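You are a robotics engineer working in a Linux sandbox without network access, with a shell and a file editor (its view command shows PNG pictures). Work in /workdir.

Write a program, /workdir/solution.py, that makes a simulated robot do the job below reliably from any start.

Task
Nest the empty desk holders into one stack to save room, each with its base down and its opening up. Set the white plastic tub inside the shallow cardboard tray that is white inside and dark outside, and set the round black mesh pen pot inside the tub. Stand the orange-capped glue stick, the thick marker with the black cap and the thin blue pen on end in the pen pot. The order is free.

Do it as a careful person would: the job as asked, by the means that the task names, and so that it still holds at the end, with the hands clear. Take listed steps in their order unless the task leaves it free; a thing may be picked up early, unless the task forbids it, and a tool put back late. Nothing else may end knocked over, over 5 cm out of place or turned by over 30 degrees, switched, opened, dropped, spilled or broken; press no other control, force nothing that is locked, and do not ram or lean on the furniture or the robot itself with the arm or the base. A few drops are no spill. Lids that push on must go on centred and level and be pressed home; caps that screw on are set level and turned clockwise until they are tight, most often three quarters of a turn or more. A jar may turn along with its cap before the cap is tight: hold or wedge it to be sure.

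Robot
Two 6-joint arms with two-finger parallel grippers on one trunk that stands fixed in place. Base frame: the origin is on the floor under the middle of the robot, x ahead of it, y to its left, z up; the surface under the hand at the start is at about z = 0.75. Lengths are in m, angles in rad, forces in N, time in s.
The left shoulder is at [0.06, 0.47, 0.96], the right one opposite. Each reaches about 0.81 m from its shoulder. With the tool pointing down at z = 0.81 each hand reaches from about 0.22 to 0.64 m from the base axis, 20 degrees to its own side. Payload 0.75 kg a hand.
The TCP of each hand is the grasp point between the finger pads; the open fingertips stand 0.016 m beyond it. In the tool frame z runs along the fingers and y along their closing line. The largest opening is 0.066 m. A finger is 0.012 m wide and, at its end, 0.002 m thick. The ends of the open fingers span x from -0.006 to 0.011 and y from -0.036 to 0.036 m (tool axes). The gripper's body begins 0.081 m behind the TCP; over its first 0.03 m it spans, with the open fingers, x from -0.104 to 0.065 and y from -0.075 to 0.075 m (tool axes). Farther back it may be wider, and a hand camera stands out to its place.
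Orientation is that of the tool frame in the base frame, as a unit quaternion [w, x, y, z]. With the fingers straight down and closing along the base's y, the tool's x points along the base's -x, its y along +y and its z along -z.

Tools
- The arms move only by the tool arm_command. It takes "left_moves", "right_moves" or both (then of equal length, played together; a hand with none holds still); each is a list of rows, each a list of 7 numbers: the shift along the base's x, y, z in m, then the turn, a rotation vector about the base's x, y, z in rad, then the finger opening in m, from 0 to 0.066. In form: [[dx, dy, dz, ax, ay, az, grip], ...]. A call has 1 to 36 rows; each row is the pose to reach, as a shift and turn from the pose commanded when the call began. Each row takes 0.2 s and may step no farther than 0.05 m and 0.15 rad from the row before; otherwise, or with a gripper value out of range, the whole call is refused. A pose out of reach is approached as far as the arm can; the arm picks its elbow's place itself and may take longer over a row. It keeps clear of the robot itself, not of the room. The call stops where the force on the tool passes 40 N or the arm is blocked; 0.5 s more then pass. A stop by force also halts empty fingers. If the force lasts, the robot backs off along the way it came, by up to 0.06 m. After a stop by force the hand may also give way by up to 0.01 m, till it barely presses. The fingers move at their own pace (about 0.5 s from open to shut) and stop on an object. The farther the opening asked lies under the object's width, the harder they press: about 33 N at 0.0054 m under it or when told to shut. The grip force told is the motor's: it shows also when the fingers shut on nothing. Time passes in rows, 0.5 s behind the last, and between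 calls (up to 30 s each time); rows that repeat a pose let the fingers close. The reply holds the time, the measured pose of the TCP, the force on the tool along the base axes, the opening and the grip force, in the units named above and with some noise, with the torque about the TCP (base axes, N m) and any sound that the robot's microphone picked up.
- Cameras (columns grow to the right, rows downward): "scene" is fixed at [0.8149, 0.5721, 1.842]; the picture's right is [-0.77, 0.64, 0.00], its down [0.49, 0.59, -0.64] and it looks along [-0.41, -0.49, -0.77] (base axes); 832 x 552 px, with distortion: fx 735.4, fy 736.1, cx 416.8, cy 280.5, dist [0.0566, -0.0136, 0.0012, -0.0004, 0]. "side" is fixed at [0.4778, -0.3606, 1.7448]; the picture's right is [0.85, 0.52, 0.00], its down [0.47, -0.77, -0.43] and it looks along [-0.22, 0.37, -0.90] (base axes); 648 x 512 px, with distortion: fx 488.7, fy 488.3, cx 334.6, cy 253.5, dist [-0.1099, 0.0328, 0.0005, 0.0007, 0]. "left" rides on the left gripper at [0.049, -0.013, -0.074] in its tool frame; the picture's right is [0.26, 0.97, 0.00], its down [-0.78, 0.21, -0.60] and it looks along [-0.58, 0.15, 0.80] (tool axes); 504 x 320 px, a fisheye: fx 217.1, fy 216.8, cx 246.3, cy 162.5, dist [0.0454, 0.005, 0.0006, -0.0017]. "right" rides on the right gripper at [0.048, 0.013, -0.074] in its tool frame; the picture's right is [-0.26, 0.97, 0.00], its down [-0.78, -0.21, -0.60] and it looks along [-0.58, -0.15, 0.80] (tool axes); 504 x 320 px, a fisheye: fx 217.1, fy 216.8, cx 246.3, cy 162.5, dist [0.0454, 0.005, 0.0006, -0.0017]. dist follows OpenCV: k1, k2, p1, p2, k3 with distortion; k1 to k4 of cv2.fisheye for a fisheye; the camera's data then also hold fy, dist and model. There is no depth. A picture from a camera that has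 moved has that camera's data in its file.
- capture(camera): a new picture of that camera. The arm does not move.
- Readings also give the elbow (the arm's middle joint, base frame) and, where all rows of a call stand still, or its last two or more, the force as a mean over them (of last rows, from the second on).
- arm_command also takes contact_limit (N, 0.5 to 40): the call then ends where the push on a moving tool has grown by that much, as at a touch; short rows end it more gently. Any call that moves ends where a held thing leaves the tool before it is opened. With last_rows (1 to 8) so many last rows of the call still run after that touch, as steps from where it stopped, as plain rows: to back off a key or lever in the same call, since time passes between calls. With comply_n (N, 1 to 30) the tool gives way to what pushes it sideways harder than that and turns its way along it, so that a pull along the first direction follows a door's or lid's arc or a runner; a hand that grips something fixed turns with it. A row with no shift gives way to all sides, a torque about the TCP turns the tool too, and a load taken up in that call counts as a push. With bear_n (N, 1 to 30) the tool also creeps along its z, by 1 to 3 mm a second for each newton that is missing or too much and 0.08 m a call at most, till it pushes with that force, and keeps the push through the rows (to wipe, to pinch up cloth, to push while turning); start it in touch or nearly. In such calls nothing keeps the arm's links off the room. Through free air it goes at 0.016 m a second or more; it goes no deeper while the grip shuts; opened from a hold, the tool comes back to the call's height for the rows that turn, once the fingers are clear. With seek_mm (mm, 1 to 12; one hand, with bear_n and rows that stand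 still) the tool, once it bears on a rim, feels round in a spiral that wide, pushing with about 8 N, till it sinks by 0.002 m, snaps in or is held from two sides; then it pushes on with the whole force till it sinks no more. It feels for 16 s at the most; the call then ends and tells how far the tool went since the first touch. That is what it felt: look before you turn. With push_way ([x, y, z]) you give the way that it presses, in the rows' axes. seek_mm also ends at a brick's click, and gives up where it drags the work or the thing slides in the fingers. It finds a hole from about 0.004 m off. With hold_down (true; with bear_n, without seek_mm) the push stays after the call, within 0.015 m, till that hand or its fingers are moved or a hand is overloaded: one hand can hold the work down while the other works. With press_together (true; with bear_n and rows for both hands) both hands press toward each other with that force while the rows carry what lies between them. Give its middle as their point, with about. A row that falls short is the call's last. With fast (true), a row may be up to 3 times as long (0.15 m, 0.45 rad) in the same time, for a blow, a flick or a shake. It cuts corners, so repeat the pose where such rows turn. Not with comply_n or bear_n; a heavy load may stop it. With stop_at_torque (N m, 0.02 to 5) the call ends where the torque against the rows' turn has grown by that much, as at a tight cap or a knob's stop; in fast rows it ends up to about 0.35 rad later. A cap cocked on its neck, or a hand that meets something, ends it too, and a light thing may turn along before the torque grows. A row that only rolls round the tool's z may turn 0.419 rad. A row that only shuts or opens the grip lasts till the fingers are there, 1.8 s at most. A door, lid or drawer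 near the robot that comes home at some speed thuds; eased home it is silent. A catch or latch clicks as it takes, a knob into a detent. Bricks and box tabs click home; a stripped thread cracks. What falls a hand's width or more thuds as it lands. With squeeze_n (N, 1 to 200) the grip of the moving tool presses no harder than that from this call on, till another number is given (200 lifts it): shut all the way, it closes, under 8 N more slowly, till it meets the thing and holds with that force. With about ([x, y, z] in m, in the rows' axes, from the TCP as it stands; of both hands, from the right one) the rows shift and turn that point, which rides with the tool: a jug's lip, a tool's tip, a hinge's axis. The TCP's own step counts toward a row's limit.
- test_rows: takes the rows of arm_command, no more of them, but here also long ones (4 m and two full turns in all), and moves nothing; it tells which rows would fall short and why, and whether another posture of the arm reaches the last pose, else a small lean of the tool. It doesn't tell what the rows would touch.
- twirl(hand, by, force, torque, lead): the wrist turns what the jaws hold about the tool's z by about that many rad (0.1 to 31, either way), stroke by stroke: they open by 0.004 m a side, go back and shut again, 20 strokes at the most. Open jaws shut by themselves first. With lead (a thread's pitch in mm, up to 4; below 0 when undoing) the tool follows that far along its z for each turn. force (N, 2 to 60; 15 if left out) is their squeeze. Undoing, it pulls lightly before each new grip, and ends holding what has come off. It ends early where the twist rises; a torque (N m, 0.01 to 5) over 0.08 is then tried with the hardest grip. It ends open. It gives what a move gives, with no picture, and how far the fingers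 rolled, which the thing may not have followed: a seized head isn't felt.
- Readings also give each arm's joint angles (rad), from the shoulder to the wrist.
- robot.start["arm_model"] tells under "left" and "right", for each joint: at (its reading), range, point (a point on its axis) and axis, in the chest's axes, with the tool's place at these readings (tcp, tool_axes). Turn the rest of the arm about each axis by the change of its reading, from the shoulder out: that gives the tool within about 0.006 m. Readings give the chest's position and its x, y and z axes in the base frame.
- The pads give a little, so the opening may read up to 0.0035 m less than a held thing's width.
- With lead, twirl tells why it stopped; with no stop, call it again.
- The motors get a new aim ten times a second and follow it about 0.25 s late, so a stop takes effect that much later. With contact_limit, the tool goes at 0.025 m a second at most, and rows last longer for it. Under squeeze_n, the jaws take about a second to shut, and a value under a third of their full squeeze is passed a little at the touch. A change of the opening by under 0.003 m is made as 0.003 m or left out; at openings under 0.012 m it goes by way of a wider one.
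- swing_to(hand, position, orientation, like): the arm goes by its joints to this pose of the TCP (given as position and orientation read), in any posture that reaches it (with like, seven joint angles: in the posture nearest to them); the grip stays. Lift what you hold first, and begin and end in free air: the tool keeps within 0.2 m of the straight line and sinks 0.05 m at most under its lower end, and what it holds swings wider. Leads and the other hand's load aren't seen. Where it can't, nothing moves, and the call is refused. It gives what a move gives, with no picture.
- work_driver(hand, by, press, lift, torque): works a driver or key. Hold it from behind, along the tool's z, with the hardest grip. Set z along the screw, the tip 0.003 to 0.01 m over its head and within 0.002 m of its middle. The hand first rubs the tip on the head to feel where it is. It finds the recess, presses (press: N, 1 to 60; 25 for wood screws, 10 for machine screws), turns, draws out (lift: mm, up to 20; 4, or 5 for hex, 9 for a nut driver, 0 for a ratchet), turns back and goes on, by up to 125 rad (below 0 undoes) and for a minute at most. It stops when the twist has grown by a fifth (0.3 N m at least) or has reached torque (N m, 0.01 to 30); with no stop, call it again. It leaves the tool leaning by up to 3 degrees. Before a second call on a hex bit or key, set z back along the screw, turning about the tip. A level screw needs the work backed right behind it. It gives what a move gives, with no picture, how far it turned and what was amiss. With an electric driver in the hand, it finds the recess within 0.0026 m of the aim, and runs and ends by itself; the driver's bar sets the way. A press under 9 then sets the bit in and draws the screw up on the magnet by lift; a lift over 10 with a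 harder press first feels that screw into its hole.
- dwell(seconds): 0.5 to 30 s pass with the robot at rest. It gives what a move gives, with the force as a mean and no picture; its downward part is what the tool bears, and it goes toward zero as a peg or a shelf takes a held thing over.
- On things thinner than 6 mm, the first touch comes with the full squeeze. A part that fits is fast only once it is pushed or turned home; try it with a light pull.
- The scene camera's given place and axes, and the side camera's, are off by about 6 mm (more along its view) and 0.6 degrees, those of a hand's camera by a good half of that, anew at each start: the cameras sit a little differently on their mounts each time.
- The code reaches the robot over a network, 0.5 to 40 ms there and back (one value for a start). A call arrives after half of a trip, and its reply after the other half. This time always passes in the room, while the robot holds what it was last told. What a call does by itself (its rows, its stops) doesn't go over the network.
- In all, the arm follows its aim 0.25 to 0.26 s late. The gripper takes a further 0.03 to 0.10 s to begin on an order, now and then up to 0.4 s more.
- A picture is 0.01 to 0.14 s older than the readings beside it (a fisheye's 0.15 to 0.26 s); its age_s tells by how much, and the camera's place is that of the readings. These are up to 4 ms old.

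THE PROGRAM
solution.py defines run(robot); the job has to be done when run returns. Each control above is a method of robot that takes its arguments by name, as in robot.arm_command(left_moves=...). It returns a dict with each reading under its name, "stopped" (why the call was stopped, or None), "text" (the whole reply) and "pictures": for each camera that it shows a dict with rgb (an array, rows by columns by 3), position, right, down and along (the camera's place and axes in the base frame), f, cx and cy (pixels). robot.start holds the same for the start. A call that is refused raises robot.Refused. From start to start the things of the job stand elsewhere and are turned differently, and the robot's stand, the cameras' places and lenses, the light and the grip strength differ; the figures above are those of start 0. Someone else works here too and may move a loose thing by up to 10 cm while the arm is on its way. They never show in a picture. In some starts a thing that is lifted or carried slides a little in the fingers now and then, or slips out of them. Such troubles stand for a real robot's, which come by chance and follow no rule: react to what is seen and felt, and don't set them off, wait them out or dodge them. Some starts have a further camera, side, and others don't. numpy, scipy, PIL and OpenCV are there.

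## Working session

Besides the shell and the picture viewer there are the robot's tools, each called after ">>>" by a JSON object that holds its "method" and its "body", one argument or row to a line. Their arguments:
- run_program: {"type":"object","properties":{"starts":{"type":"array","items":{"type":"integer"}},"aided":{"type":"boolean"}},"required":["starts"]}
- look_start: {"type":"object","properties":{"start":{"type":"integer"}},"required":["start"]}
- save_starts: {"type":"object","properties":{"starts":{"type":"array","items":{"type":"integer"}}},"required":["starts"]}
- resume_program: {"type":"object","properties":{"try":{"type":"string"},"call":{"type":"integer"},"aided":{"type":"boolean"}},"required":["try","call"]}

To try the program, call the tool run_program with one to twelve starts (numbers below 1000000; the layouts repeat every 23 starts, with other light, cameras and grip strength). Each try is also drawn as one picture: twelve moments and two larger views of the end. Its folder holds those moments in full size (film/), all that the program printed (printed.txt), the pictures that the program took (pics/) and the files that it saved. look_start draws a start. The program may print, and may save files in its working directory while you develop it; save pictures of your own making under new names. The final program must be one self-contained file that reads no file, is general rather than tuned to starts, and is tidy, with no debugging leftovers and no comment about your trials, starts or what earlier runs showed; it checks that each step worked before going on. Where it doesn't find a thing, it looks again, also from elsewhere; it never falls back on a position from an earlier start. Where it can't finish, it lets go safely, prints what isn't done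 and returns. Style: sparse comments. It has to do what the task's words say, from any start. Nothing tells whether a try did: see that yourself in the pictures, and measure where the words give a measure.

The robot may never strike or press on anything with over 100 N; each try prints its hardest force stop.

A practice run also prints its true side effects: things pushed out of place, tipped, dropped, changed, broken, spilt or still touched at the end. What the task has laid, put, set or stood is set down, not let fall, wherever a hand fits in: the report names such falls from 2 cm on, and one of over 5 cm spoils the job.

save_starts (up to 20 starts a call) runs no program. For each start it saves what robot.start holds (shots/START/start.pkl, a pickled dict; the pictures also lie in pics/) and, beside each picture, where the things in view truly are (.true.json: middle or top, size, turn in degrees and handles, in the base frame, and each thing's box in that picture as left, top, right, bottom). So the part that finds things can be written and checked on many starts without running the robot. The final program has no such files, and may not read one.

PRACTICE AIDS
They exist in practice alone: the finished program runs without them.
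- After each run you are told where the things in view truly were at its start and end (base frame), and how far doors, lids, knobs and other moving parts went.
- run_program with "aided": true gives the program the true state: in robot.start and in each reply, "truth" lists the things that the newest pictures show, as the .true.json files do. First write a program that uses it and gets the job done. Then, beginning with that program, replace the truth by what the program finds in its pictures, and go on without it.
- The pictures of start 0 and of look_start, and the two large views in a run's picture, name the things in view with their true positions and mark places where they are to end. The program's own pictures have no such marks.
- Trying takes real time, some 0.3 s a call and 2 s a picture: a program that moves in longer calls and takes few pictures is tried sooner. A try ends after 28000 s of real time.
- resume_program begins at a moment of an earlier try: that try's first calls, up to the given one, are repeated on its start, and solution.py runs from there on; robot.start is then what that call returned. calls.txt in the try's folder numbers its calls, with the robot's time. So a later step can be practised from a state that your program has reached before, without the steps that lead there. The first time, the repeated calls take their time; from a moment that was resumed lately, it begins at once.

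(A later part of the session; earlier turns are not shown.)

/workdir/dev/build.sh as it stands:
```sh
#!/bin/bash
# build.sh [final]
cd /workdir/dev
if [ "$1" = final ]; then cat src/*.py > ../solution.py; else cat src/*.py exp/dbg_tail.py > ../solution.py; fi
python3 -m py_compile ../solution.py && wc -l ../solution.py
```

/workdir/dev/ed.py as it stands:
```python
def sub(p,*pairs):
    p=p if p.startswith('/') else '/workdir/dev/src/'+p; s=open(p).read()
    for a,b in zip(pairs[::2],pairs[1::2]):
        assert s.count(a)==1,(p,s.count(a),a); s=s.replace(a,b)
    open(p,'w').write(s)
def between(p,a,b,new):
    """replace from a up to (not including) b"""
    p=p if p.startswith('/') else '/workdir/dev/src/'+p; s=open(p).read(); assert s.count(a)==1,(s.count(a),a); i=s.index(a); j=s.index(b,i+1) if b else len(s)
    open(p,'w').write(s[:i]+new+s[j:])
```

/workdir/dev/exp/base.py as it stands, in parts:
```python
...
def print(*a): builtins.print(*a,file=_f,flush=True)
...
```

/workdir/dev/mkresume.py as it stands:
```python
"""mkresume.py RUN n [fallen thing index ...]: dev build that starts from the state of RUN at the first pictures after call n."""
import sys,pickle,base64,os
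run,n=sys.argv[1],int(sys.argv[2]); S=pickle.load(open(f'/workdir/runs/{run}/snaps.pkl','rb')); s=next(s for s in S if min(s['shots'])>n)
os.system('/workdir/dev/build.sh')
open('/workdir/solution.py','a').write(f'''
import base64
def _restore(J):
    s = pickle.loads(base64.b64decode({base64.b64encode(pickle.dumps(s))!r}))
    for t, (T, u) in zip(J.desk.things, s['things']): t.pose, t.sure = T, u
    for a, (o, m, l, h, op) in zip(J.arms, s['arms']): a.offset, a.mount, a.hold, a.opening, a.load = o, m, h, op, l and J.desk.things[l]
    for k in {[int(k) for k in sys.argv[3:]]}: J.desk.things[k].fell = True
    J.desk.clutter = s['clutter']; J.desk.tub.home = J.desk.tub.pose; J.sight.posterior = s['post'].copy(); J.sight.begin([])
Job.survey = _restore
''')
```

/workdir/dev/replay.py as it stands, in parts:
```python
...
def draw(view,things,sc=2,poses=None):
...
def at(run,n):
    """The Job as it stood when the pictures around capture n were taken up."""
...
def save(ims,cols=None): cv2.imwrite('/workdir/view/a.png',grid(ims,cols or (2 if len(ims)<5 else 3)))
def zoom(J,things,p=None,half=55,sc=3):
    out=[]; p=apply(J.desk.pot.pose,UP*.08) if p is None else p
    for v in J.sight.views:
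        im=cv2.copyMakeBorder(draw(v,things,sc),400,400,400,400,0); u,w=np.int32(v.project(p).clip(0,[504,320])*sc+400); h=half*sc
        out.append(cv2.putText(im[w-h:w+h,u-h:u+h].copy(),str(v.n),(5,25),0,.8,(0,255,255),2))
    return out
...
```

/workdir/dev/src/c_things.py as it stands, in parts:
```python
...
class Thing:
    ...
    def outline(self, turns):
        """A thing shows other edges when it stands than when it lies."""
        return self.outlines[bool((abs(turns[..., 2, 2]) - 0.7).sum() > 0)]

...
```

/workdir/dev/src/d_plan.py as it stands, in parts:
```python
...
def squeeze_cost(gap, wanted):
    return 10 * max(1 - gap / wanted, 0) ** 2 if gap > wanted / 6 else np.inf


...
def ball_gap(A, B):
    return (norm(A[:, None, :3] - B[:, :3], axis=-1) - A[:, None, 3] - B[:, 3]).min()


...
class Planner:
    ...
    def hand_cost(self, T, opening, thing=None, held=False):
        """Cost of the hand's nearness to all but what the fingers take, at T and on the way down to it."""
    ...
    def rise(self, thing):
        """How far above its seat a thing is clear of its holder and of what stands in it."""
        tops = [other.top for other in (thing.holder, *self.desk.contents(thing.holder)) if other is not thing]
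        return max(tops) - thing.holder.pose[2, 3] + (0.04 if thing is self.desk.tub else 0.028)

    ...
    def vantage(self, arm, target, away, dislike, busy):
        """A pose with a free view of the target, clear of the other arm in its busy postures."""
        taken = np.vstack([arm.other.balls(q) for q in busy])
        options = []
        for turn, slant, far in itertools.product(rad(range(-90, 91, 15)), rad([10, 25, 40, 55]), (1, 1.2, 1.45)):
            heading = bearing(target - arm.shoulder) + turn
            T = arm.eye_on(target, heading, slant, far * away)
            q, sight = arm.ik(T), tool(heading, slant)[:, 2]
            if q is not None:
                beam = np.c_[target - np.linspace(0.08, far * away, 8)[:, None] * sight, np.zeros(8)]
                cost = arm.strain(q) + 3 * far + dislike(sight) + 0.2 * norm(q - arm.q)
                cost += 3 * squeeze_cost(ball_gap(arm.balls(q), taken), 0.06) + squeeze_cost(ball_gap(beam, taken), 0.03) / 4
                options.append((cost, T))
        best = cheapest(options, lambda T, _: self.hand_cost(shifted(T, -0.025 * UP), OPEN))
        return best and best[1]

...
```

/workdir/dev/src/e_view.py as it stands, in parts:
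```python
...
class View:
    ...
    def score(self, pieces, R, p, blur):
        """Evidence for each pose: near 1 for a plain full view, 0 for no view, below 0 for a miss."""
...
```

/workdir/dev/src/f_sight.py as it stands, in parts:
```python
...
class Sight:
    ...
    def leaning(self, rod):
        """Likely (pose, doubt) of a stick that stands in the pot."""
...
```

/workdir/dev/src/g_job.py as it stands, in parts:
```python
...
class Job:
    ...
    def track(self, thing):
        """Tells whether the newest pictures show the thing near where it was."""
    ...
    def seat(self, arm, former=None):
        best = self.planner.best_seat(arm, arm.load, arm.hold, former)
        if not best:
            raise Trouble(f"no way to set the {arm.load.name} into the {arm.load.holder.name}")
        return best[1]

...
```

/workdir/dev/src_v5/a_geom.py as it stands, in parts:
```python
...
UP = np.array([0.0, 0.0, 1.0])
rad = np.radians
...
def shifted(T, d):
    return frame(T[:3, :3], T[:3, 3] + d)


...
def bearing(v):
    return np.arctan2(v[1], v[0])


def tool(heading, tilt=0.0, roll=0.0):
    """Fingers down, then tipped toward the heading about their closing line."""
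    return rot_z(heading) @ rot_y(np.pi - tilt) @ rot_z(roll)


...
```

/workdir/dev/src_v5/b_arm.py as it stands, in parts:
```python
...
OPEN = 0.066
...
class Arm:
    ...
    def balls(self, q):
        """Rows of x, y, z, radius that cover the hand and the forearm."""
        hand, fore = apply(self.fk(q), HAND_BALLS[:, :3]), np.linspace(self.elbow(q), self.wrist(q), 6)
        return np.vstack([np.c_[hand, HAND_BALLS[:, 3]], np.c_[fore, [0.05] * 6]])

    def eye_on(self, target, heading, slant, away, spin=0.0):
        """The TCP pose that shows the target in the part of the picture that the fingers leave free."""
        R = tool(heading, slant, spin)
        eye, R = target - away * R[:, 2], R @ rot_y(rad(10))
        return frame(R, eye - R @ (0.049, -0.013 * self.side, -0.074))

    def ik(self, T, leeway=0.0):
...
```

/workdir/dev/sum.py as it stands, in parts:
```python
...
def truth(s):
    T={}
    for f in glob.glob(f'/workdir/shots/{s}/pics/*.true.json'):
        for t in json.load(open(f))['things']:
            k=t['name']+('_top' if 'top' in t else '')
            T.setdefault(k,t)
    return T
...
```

View /workdir/runs/018_start113/film.png

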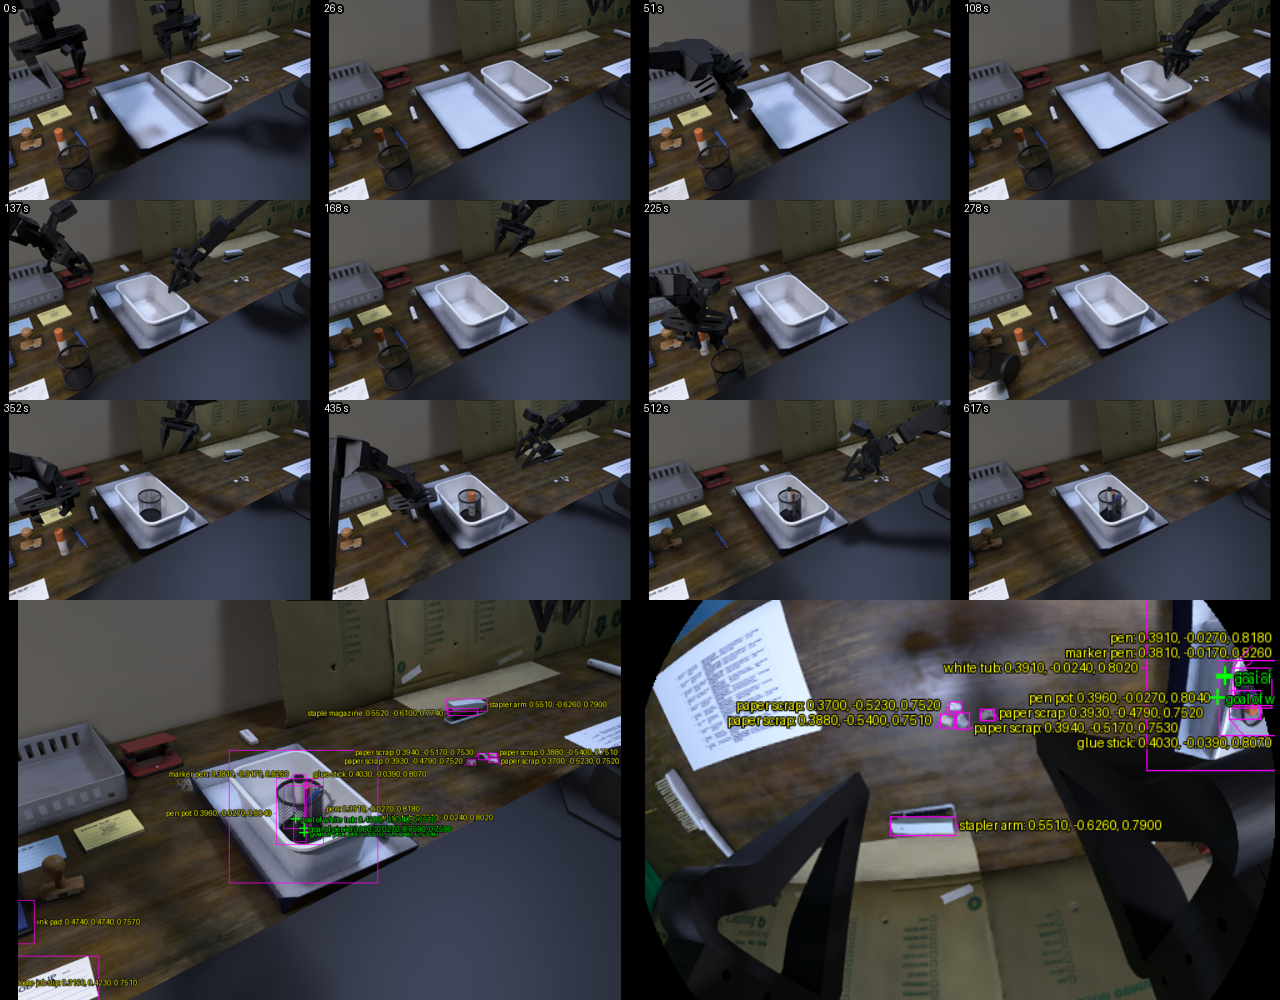

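```bash
cd /workdir/dev; python3 mkresume.py 013_start75 74 2
```

```text
1592 ../solution.py
```

>>> {"method": "resume_program", "body": {
  "try": "013_start75",
  "call": 74,
  "aided": true
}}

```text
start 75: the program ran to its end; ended at 611 s after 204 calls; force stops 0; side effects: none; picture: runs/019_start75/film.png
truly, at the start (base frame, m): white tub middle [0.462, -0.169, 0.8], turned -177.0 degrees; cardboard tray top [0.48, 0.033, 0.751], turned -87.0 degrees; pen pot middle [0.281, 0.237, 0.799], turned -124.0 degrees; white tub top [0.462, -0.169, 0.753], turned -177.0 degrees; glue stick middle [0.515, 0.273, 0.798], turned 84.0 degrees; pen pot top [0.281, 0.237, 0.754], turned -124.0 degrees; marker pen middle [0.53, 0.214, 0.759], turned 21.0 degrees; pen middle [0.392, 0.377, 0.755], turned -5.0 degrees; paper scrap middle [0.489, -0.46, 0.751], turned -127.0 degrees; paper scrap middle [0.469, -0.446, 0.752], turned 163.0 degrees; third printed page middle [0.367, -0.845, 0.75], its own corners [[0.466, -0.662, 0.75], [0.25, -0.673, 0.75], [0.268, -1.028, 0.754], [0.483, -1.018, 0.752]], 100% lying open; second printed page middle [0.369, -0.847, 0.751], its own corners [[0.47, -0.665, 0.75], [0.254, -0.673, 0.75], [0.268, -1.029, 0.754], [0.484, -1.021, 0.752]], 100% lying open; first printed page middle [0.368, -0.848, 0.751], its own corners [[0.468, -0.666, 0.751], [0.253, -0.675, 0.751], [0.268, -1.03, 0.755], [0.484, -1.021, 0.753]], 100% lying open; paper scrap middle [0.492, -0.437, 0.753], turned -168.0 degrees; loose job slip middle [0.304, 0.488, 0.751], its own corners [[0.266, 0.539, 0.75], [0.268, 0.434, 0.75], [0.342, 0.436, 0.75], [0.34, 0.541, 0.75]], 100% lying open; rubber stamp middle [0.493, 0.434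, 0.789], turned -97.0 degrees
truly, at the end (base frame, m): white tub middle [0.439, -0.013, 0.802], turned -170.0 degrees; cardboard tray top [0.481, 0.033, 0.751], turned -87.0 degrees; pen pot middle [0.4, -0.023, 0.804], turned -108.0 degrees; white tub top [0.439, -0.013, 0.754], turned -170.0 degrees; glue stick middle [0.407, -0.035, 0.807], turned 49.0 degrees; pen pot top [0.4, -0.023, 0.759], turned -108.0 degrees; marker pen middle [0.384, -0.015, 0.826], turned -110.0 degrees; pen middle [0.391, -0.025, 0.818], turned -127.0 degrees; loose job slip middle [0.304, 0.488, 0.751], its own corners [[0.266, 0.539, 0.75], [0.268, 0.434, 0.75], [0.342, 0.436, 0.75], [0.34, 0.541, 0.75]], 100% lying open; ink pad middle [0.456, 0.541, 0.757], turned -85.0 degrees; rubber stamp middle [0.493, 0.434, 0.789], turned -97.0 degrees; paper scrap middle [0.469, -0.446, 0.752], turned 163.0 degrees; paper scrap middle [0.489, -0.46, 0.751], turned -127.0 degrees; paper scrap middle [0.492, -0.437, 0.753], turned -168.0 degrees; paper scrap middle [0.486, -0.399, 0.752], turned -178.0 degrees; ink pad lid middle [0.53, 0.548, 0.755], turned to 178.0 degrees (shut 0.0, open 178.0)
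truly, parts that move: stapler arm turns from 0 (shut) to 5 (open) degrees: -0 at the start, -0 to -0 on the way, -0 at the end; ink pad lid turns from 0 (shut) to 178 (open) degrees: 178 at the start, 178 to 178 on the way, 178 at the end; staple carrier turns from 0 (shut) to 10 (open) degrees: -0 at the start, -0 to -0 on the way, -0 at the end; punch lever turns from 0 (shut) to 17 (open) degrees: -0 at the start, -0 to -0 on the way, -0 at the end
Setback: the blue pen isn't where it was.
```

```bash
cd /workdir; awk '$1>=8 && $1<=50' runs/019_start75/dbg.txt | grep -v "tray\|go r" | cut -c1-175; grep -B6 -A12 TROUBLE runs/019_start75/dbg.txt | cut -c1-150
```

```text
  8    go l [192  41 962] h7 t45 camlow e[ 0  1 -4] 1.0d w65.6 
  9     track True white tub @[441 -11 802] lean 0 sup 2.64/2.85 err [2 2 0] tilt 0 
  9    seek True pen pot @[342 117 828] lean 31 sup 2.76/3.78 err [ 2  1 -1] tilt 33 
  9   find pen pot @[342 117 828] lean 31 sup 2.76/3.78 err [ 2  1 -1] tilt 33 
  9   fetch === pen pot
  9    best_grasp 1.4 [307  80 858] h41 t14 camhi 
 10    go l [300  61 914] h41 t14 camhi e[-1 -1  2] 0.7d w45.6 
 11    track True pen pot @[342 118 829] lean 32 sup 0.63/0.86 err [2 2 0] tilt 33 
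 11    best_grasp 1.5 [307  80 857] h43 t14 camhi 
 12    slide l [302  68 893] h43 t14 camhi e[ 0 -1  2] 0.3d w45.6 
 13    track True pen pot @[342 119 829] lean 33 sup 0.63/0.81 err [2 3 0] tilt 33 
 13    best_grasp 1.5 [307  80 857] h44 t16 camhi 
 14    slide l [303  70 885] h44 t16 camhi e[ 0 -1  1] 0.6d w45.6 
 17    advance l [307  80 857] h44 t16 camhi e[0 0 1] 0.1d w45.6 lag[2, 1, 1] 
 19    slide l [306  80 898] h44 t15 camhi e[ 0  1 -1] 0.1d w4.8 
 21    go l [365 -30 978] h-72 t24 camlow e[-1  0 -4] 0.8d w4.8 
 23     track True white tub @[441 -12 802] lean 0 sup 1.06/1.15 err [2 1 0] tilt 0 
 23    inspect True pen pot @[400 -14 929] lean 3 sup 0.70/1.03 err [ 3  4 -2] tilt 2 hold [21 40 39] [-0.45, -0.01, -0.89] 
 24    slide l [363 -33 962] h-73 t27 camlow e[ 1  0 -1] 0.2d w4.8 
 26     track True white tub @[440 -12 802] lean 0 sup 0.98/1.04 err [1 1 0] tilt 0 
 26    inspect True pen pot @[402 -21 916] lean 0 sup 0.67/1.04 err [ 3  3 -2] tilt 2 hold [21 40 40] [-0.45, -0.0, -0.89] 
 27    slide l [363 -32 959] h-73 t27 camlow e[-1 -1 -2] 0.5d w4.8 
 33    advance l [363 -32 857] h-73 t27 camlow e[-1  1  0] 0.2d w4.8 lag[1, 0, 2, 2, 1, 0] 
 36    advance l [363 -32 825] h-73 t27 camlow e[ 1  0 22] 0.7d w4.8 TOUCH lag[1, 3] 
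 38     track True white tub @[440 -12 802] lean 0 sup 0.69/0.71 err [1 1 0] tilt 0 
 38    inspect True pen pot @[402 -19 803] lean 2 sup 0.72/0.90 err [ 3  4 -2] tilt 2 hold [22 41 39] [-0.49, -0.02, -0.87] 
 40    review ===
 41     go l [ 300  520 1080] h0 t0 camlow e[ 1 -1 -1] 0.2d w25.8 
 49     track True white tub @[440 -12 802] lean 0 sup 3.27/3.43 err [1 1 0] tilt 0 
 49     track True pen pot @[401 -22 804] lean 1 sup 3.07/3.85 err [1 1 0] tilt 0 
 49   fetch === glue stick
 49    best_grasp 3.1 [515 275 845] h-24 t25 camlow 
 50    go l [515 275 905] h-24 t25 camlow e[0 0 0] 0.6d w55.8 
138    best_grasp 2.3 [344 380 773] h14 t30 camlow 
139    go l [343 369 832] h14 t30 camlow e[0 0 2] 0.4d w31.6 
140    track True blue pen @[392 379 755] lean 90 sup 0.76/1.00 err [0 2 0] tilt 0 
140    best_grasp 2.6 [344 381 773] h12 t30 camlow 
141    slide l [344 374 810] h12 t30 camlow e[ 0  1 -1] 0.3d w31.6 
142    track True blue pen @[329 394 755] lean 90 sup 0.44/0.65 err [14 -1  0] tilt 0 
143    TROUBLE fetch the blue pen isn't where it was
143   find blue pen
144    go r [ 300 -520 1080] h0 t0 camlow e[-2  3  1] 0.3d w66.0 
145    go l [ 316  401 1041] h-151 t0 camhi e[ 0 -2  1] 0.0d w65.6 
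147    go l [ 362  461 1030] h-106 t15 camlow e[ 1  1 -1] 0.2d w65.6 
149    go l [ 246  498 1003] h-46 t30 camlow e[ 1 -1 -2] 0.7d w65.6 
151    go l [ 281  270 1003] h74 t30 camlow e[-1  1  1] 0.4d w65.6 
152     track True cardboard tray @[470  37 773] lean 0 sup 0.94/1.01 err [-2  2  0] tilt 0 
152     track True white tub @[438  -6 802] lean 0 sup 0.84/0.90 err [-1  7  0] tilt 0 
152     track True pen pot @[401 -16 804] lean 0 sup 0.68/0.81 err [1 7 0] tilt 0 
152    seek True blue pen @[315 396 754] lean 90 sup 3.63/4.00 err [ 0  1 -1] tilt 0 
152   find blue pen @[315 396 754] lean 90 sup 3.63/4.00 err [ 0  1 -1] tilt 0 
152   fetch === blue pen
```

```bash
cd /workdir; grep -h "inspect" runs/01[4-9]_*/dbg.txt | awk '{print $3,$4}' | sort | uniq -c; grep "inspect False\|track False" runs/01[4-9]_*/dbg.txt | grep -v 017_start113 | sed 's/runs.//;s/.dbg.txt//' | cut -c1-150
```

```text
      6 False glue
     78 True blue
     68 True glue
     70 True marker
    109 True pen
    103 True white
014_start80:168   track False marker @[336 -97 832] lean 5 sup 0.18/0.80 err [-4 -5  6] tilt 90 
014_start83: 96   track False glue stick @[409 143 799] lean 0 sup 0.43/1.00 err [0 0 1] tilt 0 
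015_start110:202   track False marker @[466 -22 830] lean 1 sup 0.23/0.67 err [-5 -6  4] tilt 90 
015_start110:256   track False blue pen @[489 -36 823] lean 30 sup 0.03/0.07 err [24 21  0] tilt 80 
015_start88:244   track False blue pen @[320  -9 829] lean 12 sup 0.00/0.41 err [-3 20  0] tilt 93 
015_start88:329  track False marker @[349 -24 829] lean 1 sup 0.33/3.48 err [-19  20   4] tilt 78 
015_start88:356   track False marker @[245 111 803] lean 83 sup 0.03/1.00 err [-123  155  -22] tilt 78 
015_start88:367   track False marker @[305  91 760] lean 90 sup 0.00/0.00 err [-63 135 -65] tilt 78 
015_start93:217  track False marker @[355 -86 825] lean 16 sup 0.32/2.81 err [ 1 -3  1] tilt 93 
015_start93:227   track False marker @[534  33 821] lean 63 sup 0.00/1.00 err [180 116  -3] tilt 93 
017_start104:154    track False marker @[562  70 758] lean 90 sup 0.01/1.00 err [ 91 -23  -1] tilt 0 
017_start105:120    inspect False glue stick @[366  50 932] lean 0 sup 0.17/0.26 err [-10   0   2] tilt 0 hold [-2  0 46] [0.0, -0.0, -1.0] 
017_start105:124    inspect False glue stick @[368  50 919] lean 0 sup 0.17/0.26 err [-9  0  2] tilt 0 hold [-2  0 46] [0.0, -0.0, -1.0] 
017_start105:128    inspect False glue stick @[368  52 933] lean 0 sup 0.23/0.32 err [-9  0  3] tilt 0 hold [-2  0 46] [0.0, -0.0, -1.0] 
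017_start105:132    inspect False glue stick @[367  50 921] lean 0 sup 0.17/0.26 err [-9  0  1] tilt 0 hold [-2  0 46] [0.0, -0.0, -1.0] 
017_start105:140    inspect False glue stick @[368  50 921] lean 1 sup 0.17/0.33 err [-10  -3   2] tilt 1 hold [ 0  0 46] [-0.03, -0.0, -1.0] 
017_start109:128    inspect False glue stick @[365 -45 923] lean 1 sup 0.74/1.92 err [ 4 -3  1] tilt 1 hold [16  1 42] [-0.41, -0.0, -0.91] 
017_start111:323     track False blue pen @[368 -28 830] lean 1 sup 0.02/2.84 err [-4 21  4] tilt 71 
```

```bash
cd /workdir/dev; awk '$1>=112 && $1<=165' ../runs/017_start105/dbg.txt | cut -c1-160 | grep -v "tray\|tub"; cat > /tmp/a6.py <<'E'
import sys; sys.path.insert(0,'/workdir/dev')
from replay import *
ims=[]
for run,n in (('017_start105',120),('017_start109',128)):
    J=at(run,n); J.track(J.desk.pot); ims+=[cv2.putText(draw(v,[J.desk.glue,J.desk.pot],1.5),str(v.n),(5,25),0,.8,(0,255,255),2) for v in J.sight.views]
save(ims,3)
E
python3 /tmp/a6.py
```

```text
112    slide l [244 187 875] h-52 t0 camlow e[ 1  2 -1] 0.5d w55.9 
114    advance l [244 187 845] h-52 t0 camlow e[-1 -1 -1] 0.1d w55.9 lag[1, -1] 
116    slide l [242 186 884] h-103 t0 camhi e[0 1 2] 0.6d w23.3 
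117    go l [366  49 979] h-99 t0 camhi e[ 0 -1 -2] 0.3d w23.3 
120     track True pen pot @[367  41 805] lean 0 sup 0.61/0.95 err [-9 -3  1] tilt 0 
120    inspect False glue stick @[366  50 932] lean 0 sup 0.17/0.26 err [-10   0   2] tilt 0 hold [-2  0 46] [0.0, -0.0, -1.0] 
121    slide l [366  49 964] h-99 t0 camhi e[ 1 -1  0] 0.4d w23.3 
124     track True pen pot @[367  41 805] lean 0 sup 0.59/0.93 err [-9 -3  1] tilt 0 
124    inspect False glue stick @[368  50 919] lean 0 sup 0.17/0.26 err [-9  0  2] tilt 0 hold [-2  0 46] [0.0, -0.0, -1.0] 
125    go l [367  49 980] h-99 t0 camhi e[ 1  1 -1] 0.3d w23.3 
128     track True pen pot @[367  41 805] lean 0 sup 0.60/0.95 err [-9 -3  1] tilt 0 
128    inspect False glue stick @[368  52 933] lean 0 sup 0.23/0.32 err [-9  0  3] tilt 0 hold [-2  0 46] [0.0, -0.0, -1.0] 
129    slide l [367  49 964] h-99 t0 camhi e[ 0 -1  3] 0.2d w23.3 
132     track True pen pot @[367  41 805] lean 0 sup 0.60/0.93 err [-9 -3  1] tilt 0 
132    inspect False glue stick @[367  50 921] lean 0 sup 0.17/0.26 err [-9  0  1] tilt 0 hold [-2  0 46] [0.0, -0.0, -1.0] 
133    go l [366  49 980] h-99 t0 camhi e[-1  3 -4] 0.8d w23.3 
136     track True pen pot @[367  42 805] lean 0 sup 0.65/0.95 err [-9 -2  1] tilt 0 
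136    inspect True glue stick @[365  52 930] lean 1 sup 0.22/0.38 err [-9 -2  1] tilt 1 hold [ 0  0 46] [-0.03, -0.0, -1.0] 
137    slide l [367  51 964] h75 t2 camlow e[ 1 -1  3] 0.9d w23.3 
140     track True pen pot @[367  41 805] lean 0 sup 0.64/0.95 err [-9 -3  1] tilt 0 
140    inspect False glue stick @[368  50 921] lean 1 sup 0.17/0.33 err [-10  -3   2] tilt 1 hold [ 0  0 46] [-0.03, -0.0, -1.0] 
141    slide l [367  50 962] h75 t2 camlow e[ 0  0 -2] 0.7d w23.3 
146    advance l [367  50 862] h75 t2 camlow e[ 0  0 -1] 0.4d w23.3 lag[-4, -1, -1, 1, -1] 
149    advance l [367  50 830] h75 t2 camlow e[ 1  0 24] 0.6d w23.3 TOUCH lag[0, 6] 
151    review ===
152     go l [ 297   66 1030] h-9 t15 camlow e[ 2  1 -1] 0.5d w65.9 
154     go l [ 392  111 1030] h-99 t15 camlow e[-2 -1  0] 0.4d w65.9 
156     go l [315 217 962] h-69 t45 camlow e[ 0  1 -3] 0.2d w65.9 
158     go l [191 -11 962] h21 t45 camlow e[ 1 -1  1] 0.6d w65.9 
159     track True pen pot @[367  42 803] lean 1 sup 3.05/3.81 err [-9 -1 -1] tilt 0 
159     track True glue stick @[368  52 809] lean 1 sup 2.29/2.69 err [-10  -3   2] tilt 0 
159   fetch === marker
159    best_grasp 3.5 [420 303 770] h-62 t28 camlow 
160    go l [420 303 830] h-62 t28 camlow e[-2  2 -1] 0.2d w40.0 
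161    track True marker @[405 247 758] lean 90 sup 0.47/0.63 err [12  3 -1] tilt 4 
162    TROUBLE fetch the marker isn't where it was
162   find marker
163    go l [ 418  255 1041] h88 t0 camhi e[ 0  0 -2] 0.4d w65.9 
165    go l [ 354  193 1030] h57 t15 camlow e[ 1 -3  0] 0.5d w65.9 
```

View /workdir/view/a.png

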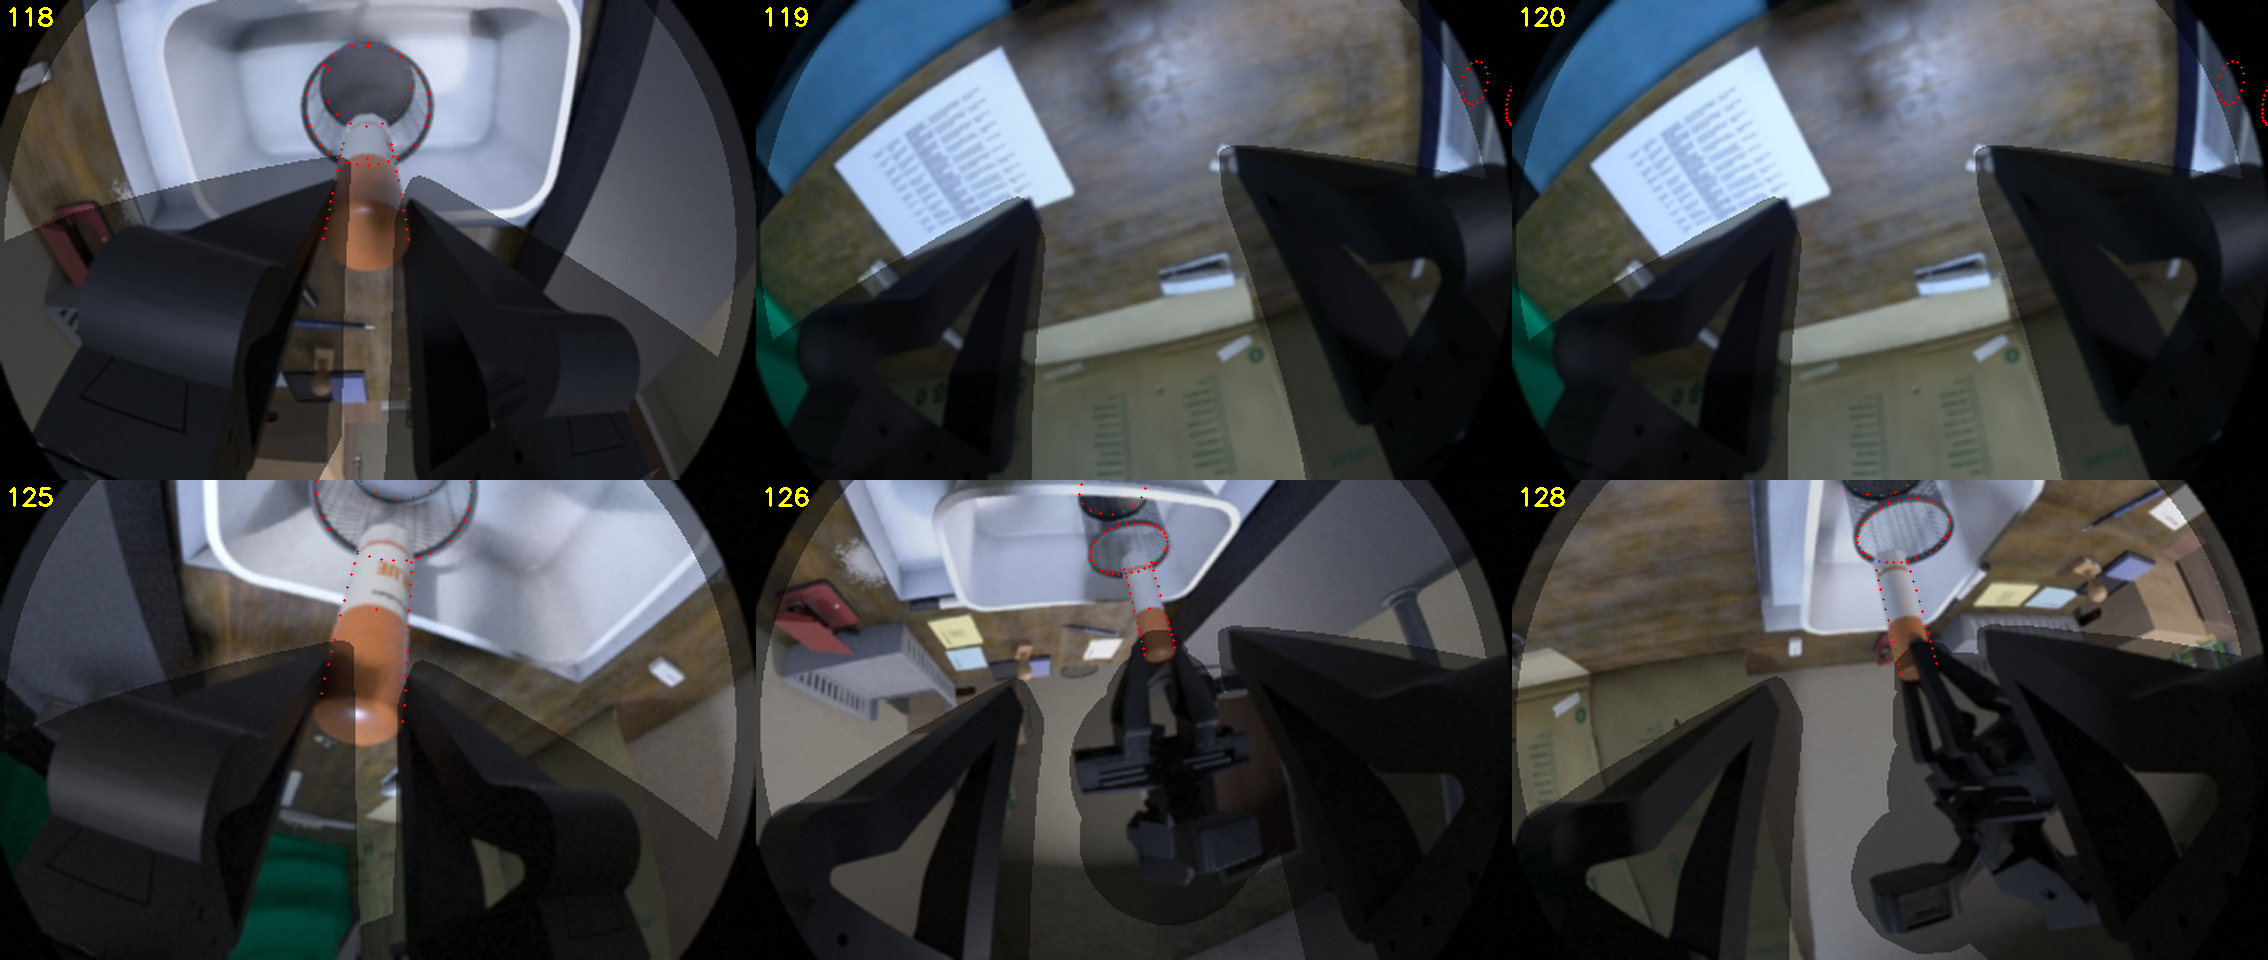

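```bash
cd /workdir/dev; cat > /tmp/a7.py <<'E'
import sys; sys.path.insert(0,'/workdir/dev')
from replay import *
J=at('017_start105',120); L,arm=J.arms; seat=J.seat(L); thing=L.load
busy = [L.q, L.ik(seat), L.ik(shifted(seat, J.planner.rise(thing) * UP))]
target = (seat @ L.hold)[:3, 3] * (1, 1, 0) + 0.88 * UP; away=.26
taken = np.vstack([arm.other.balls(q) for q in busy])
for slant, far in itertools.product(rad([25, 40, 55,65]), (1, 1.2, 1.45)):
    out=[]
    for turn in rad(range(-90, 91, 15)):
        heading = bearing(target - arm.shoulder) + turn
        T = arm.eye_on(target, heading, slant, far * away)
        q, sight = arm.ik(T), tool(heading, slant)[:, 2]
        if q is None: out.append('      -     '); continue
        beam = np.c_[target - np.linspace(0.08, far * away, 8)[:, None] * sight, np.zeros(8)]
        out.append(f'{ball_gap(arm.balls(q), taken)*1e3:4.0f}/{ball_gap(beam, taken)*1e3:3.0f}/{min(J.planner.hand_cost(shifted(T, -0.025 * UP), OPEN),99):2.0f} ')
    print(round(np.degrees(slant)),f'{far:.2f}',''.join(out))
E
python3 /tmp/a7.py
```

```text
25 1.00       -           -           -           -      -90/-47/ 0  -91/-47/ 0  -91/-48/ 0  -92/-48/ 0       -           -           -           -           -     
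25 1.20       -           -           -           -           -      -56/-47/ 0  -56/-48/ 0       -           -           -           -           -           -     
25 1.45       -           -           -           -           -           -           -           -           -           -           -           -           -     
40 1.00       -           -      -43/-28/ 0  -44/-28/ 0  -44/-28/ 0  -44/-29/ 0  -44/-29/ 0  -45/-29/ 0  -45/-29/ 0  -45/-29/ 0       -           -           -     
40 1.20       -           -           -        3/-28/ 0    2/-28/ 0    2/-29/ 0    2/-29/ 0    2/-29/ 0    2/-29/ 0    2/-29/ 0       -           -           -     
40 1.45       -           -           -       63/-28/ 0   63/-28/ 0   62/-29/ 0   62/-29/ 0   62/-29/ 0   62/-29/ 0   62/-29/ 0       -           -           -     
55 1.00       -           -       26/ -9/ 0   26/-10/ 0   26/-10/ 0   25/-10/ 0   25/-10/ 0   24/-11/ 0   24/-11/ 0   24/-10/ 0   24/-10/ 0       -           -     
55 1.20       -           -       68/ -9/ 0   70/-10/ 0   69/-10/ 0   69/-10/ 0   68/-10/ 0   68/-11/ 0   68/-11/ 0   68/-10/ 0   68/-10/ 0       -           -     
55 1.45       -           -      113/ -9/ 0  127/-10/ 0  127/-10/ 0  126/-10/ 0  126/-10/ 0  125/-11/ 0  125/-11/ 0  125/-10/ 0       -           -           -     
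65 1.00       -           -       57/  2/ 0   56/  2/ 0   56/  1/ 0   56/  1/ 0       -       56/  1/ 0   56/  1/ 0   56/  1/ 0   56/  1/ 0       -           -     
65 1.20       -           -      101/  2/ 0  100/  2/ 0  100/  1/ 0  100/  1/ 0       -      100/  1/ 0  100/  1/ 0  100/  1/ 0  100/  1/ 0       -           -     
65 1.45       -           -      147/  2/ 0  159/  2/ 0  159/  1/ 0  159/  1/ 0  159/  1/ 0  159/  1/ 0  159/  1/ 0  159/  1/ 0  159/  1/ 0       -           -     
```

```bash
cd /workdir/dev; python3 - <<'E'
from ed import *
sub('d_plan.py','''                cost += 3 * squeeze_cost(ball_gap(arm.balls(q), taken), 0.06) + squeeze_cost(ball_gap(beam, taken), 0.03) / 4
                options.append((cost, T))
''','''                cost += 2.5 * max(1 - ball_gap(beam, taken) / 0.03, 0) ** 2
                options.append((cost + 3 * squeeze_cost(ball_gap(arm.balls(q), taken), 0.06), T))
''')
E
awk '$1>=300' ../runs/017_start111/dbg.txt | cut -c1-160 | grep -v "tray\|tub\| go "; cat > /tmp/a6.py <<'E'
import sys; sys.path.insert(0,'/workdir/dev')
from replay import *
ims=[]
for run,n in (('017_start111',320),('017_start111',330)):
    J=at(run,n); J.track(J.desk.pot); ims+=zoom(J,[],None,55,4); D=J.desk
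    print(J.robot.truth['pen'],J.robot.truth['pen pot']['centre'])
    for T,_ in J.sight.leaning(D.pen): print((T[:3,3]*1e3).round(),T[:3,2].round(2).tolist(),sum(v.score(D.pen.outline(T),T[None,:3,:3],T[None,:3,3],0) for v in J.sight.views))
save(ims,4)
E
python3 /tmp/a6.py
```

```text
      pen pot @[332 174 799] lean 1 sup 0.50/0.90 err [-5 -2  0] tilt 0
      glue stick @[417 229 799] lean 0 sup 3.72/5.34 err [-6  1  1] tilt 0
      marker @[558 148 758] lean 90 sup 4.40/4.58 err [-5  2 -1] tilt 0
      blue pen @[320 311 754] lean 90 sup 5.70/5.86 err [-8 -1 -1] tilt 0
      clutter [[459, 365, 832], [705, 206, 824]] stamp [0.466, 0.364, 0.789] 
300    slide l [ 373  -12 1024] h-120 t54 camhi e[1 0 1] 0.7d w8.0 
308    advance l [373 -12 881] h-120 t54 camhi e[0 0 1] 0.3d w8.0 lag[0, 0, 0, 1, -2, 2, 0, 1] 
312    advance l [373 -12 849] h-120 t54 camhi e[ 1 -4 24] 1.2d w8.0 TOUCH lag[0, 3, 10] 
314    review ===
323     track True pen pot @[347 -32 804] lean 1 sup 2.72/3.67 err [-5  3  0] tilt 0 
323     track True glue stick @[350 -45 810] lean 0 sup 1.89/2.64 err [-6  3  3] tilt 0 
323     track True marker @[341 -14 828] lean 1 sup 1.72/3.05 err [-6  4  2] tilt 90 
323     track False blue pen @[368 -28 830] lean 1 sup 0.02/2.84 err [-4 21  4] tilt 71 
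323   find blue pen
331     track True pen pot @[347 -32 804] lean 1 sup 2.91/3.87 err [-5  3  0] tilt 0 
331    seek False blue pen @[368 -28 830] lean 1 sup 0.06/2.90 err [-4 21  4] tilt 71 
331    TROUBLE find the blue pen wasn't found
331   find blue pen
339     track True pen pot @[348 -32 803] lean 1 sup 2.85/3.67 err [-4  3 -1] tilt 0 
339    seek True blue pen @[368 -28 830] lean 1 sup 0.04/2.52 err [-4 21  4] tilt 71 
339   find blue pen @[368 -28 830] lean 1 sup 0.04/2.52 err [-4 21  4] tilt 71 
{'name': 'pen', 'centre': [0.372, -0.049, 0.826], 'size': [0.142, 0.012, 0.01], 'yaw': -93.0, 'tilt': 71, 'foot_top_z': [0.757, 0.895], 'n': 323} [0.352, -0.035, 0.804]
[368. -28. 830.] [-0.02, 0.01, 1.0] [-1.5606]
[356. -39. 826.] [-0.14, -0.31, 0.94] [-0.5704]
[336. -39. 828.] [-0.25, 0.01, 0.97] [-0.9137]
[342. -30. 828.] [-0.1, -0.22, 0.97] [-0.7996]
[339. -37. 817.] [-0.45, -0.35, 0.82] [-0.8841]
{'name': 'pen', 'centre': [0.372, -0.049, 0.826], 'size': [0.142, 0.012, 0.01], 'yaw': -93.0, 'tilt': 71, 'foot_top_z': [0.757, 0.895], 'n': 331} [0.352, -0.035, 0.804]
[368. -28. 830.] [-0.02, 0.01, 1.0] [-1.3577]
[368. -46. 825.] [0.01, -0.38, 0.93] [-0.6247]
[363. -38. 826.] [-0.08, -0.28, 0.96] [-0.6643]
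[354. -43. 822.] [-0.22, -0.41, 0.89] [-0.3835]
[351. -36. 819.] [0.38, -0.4, 0.83] [-0.6833]
```

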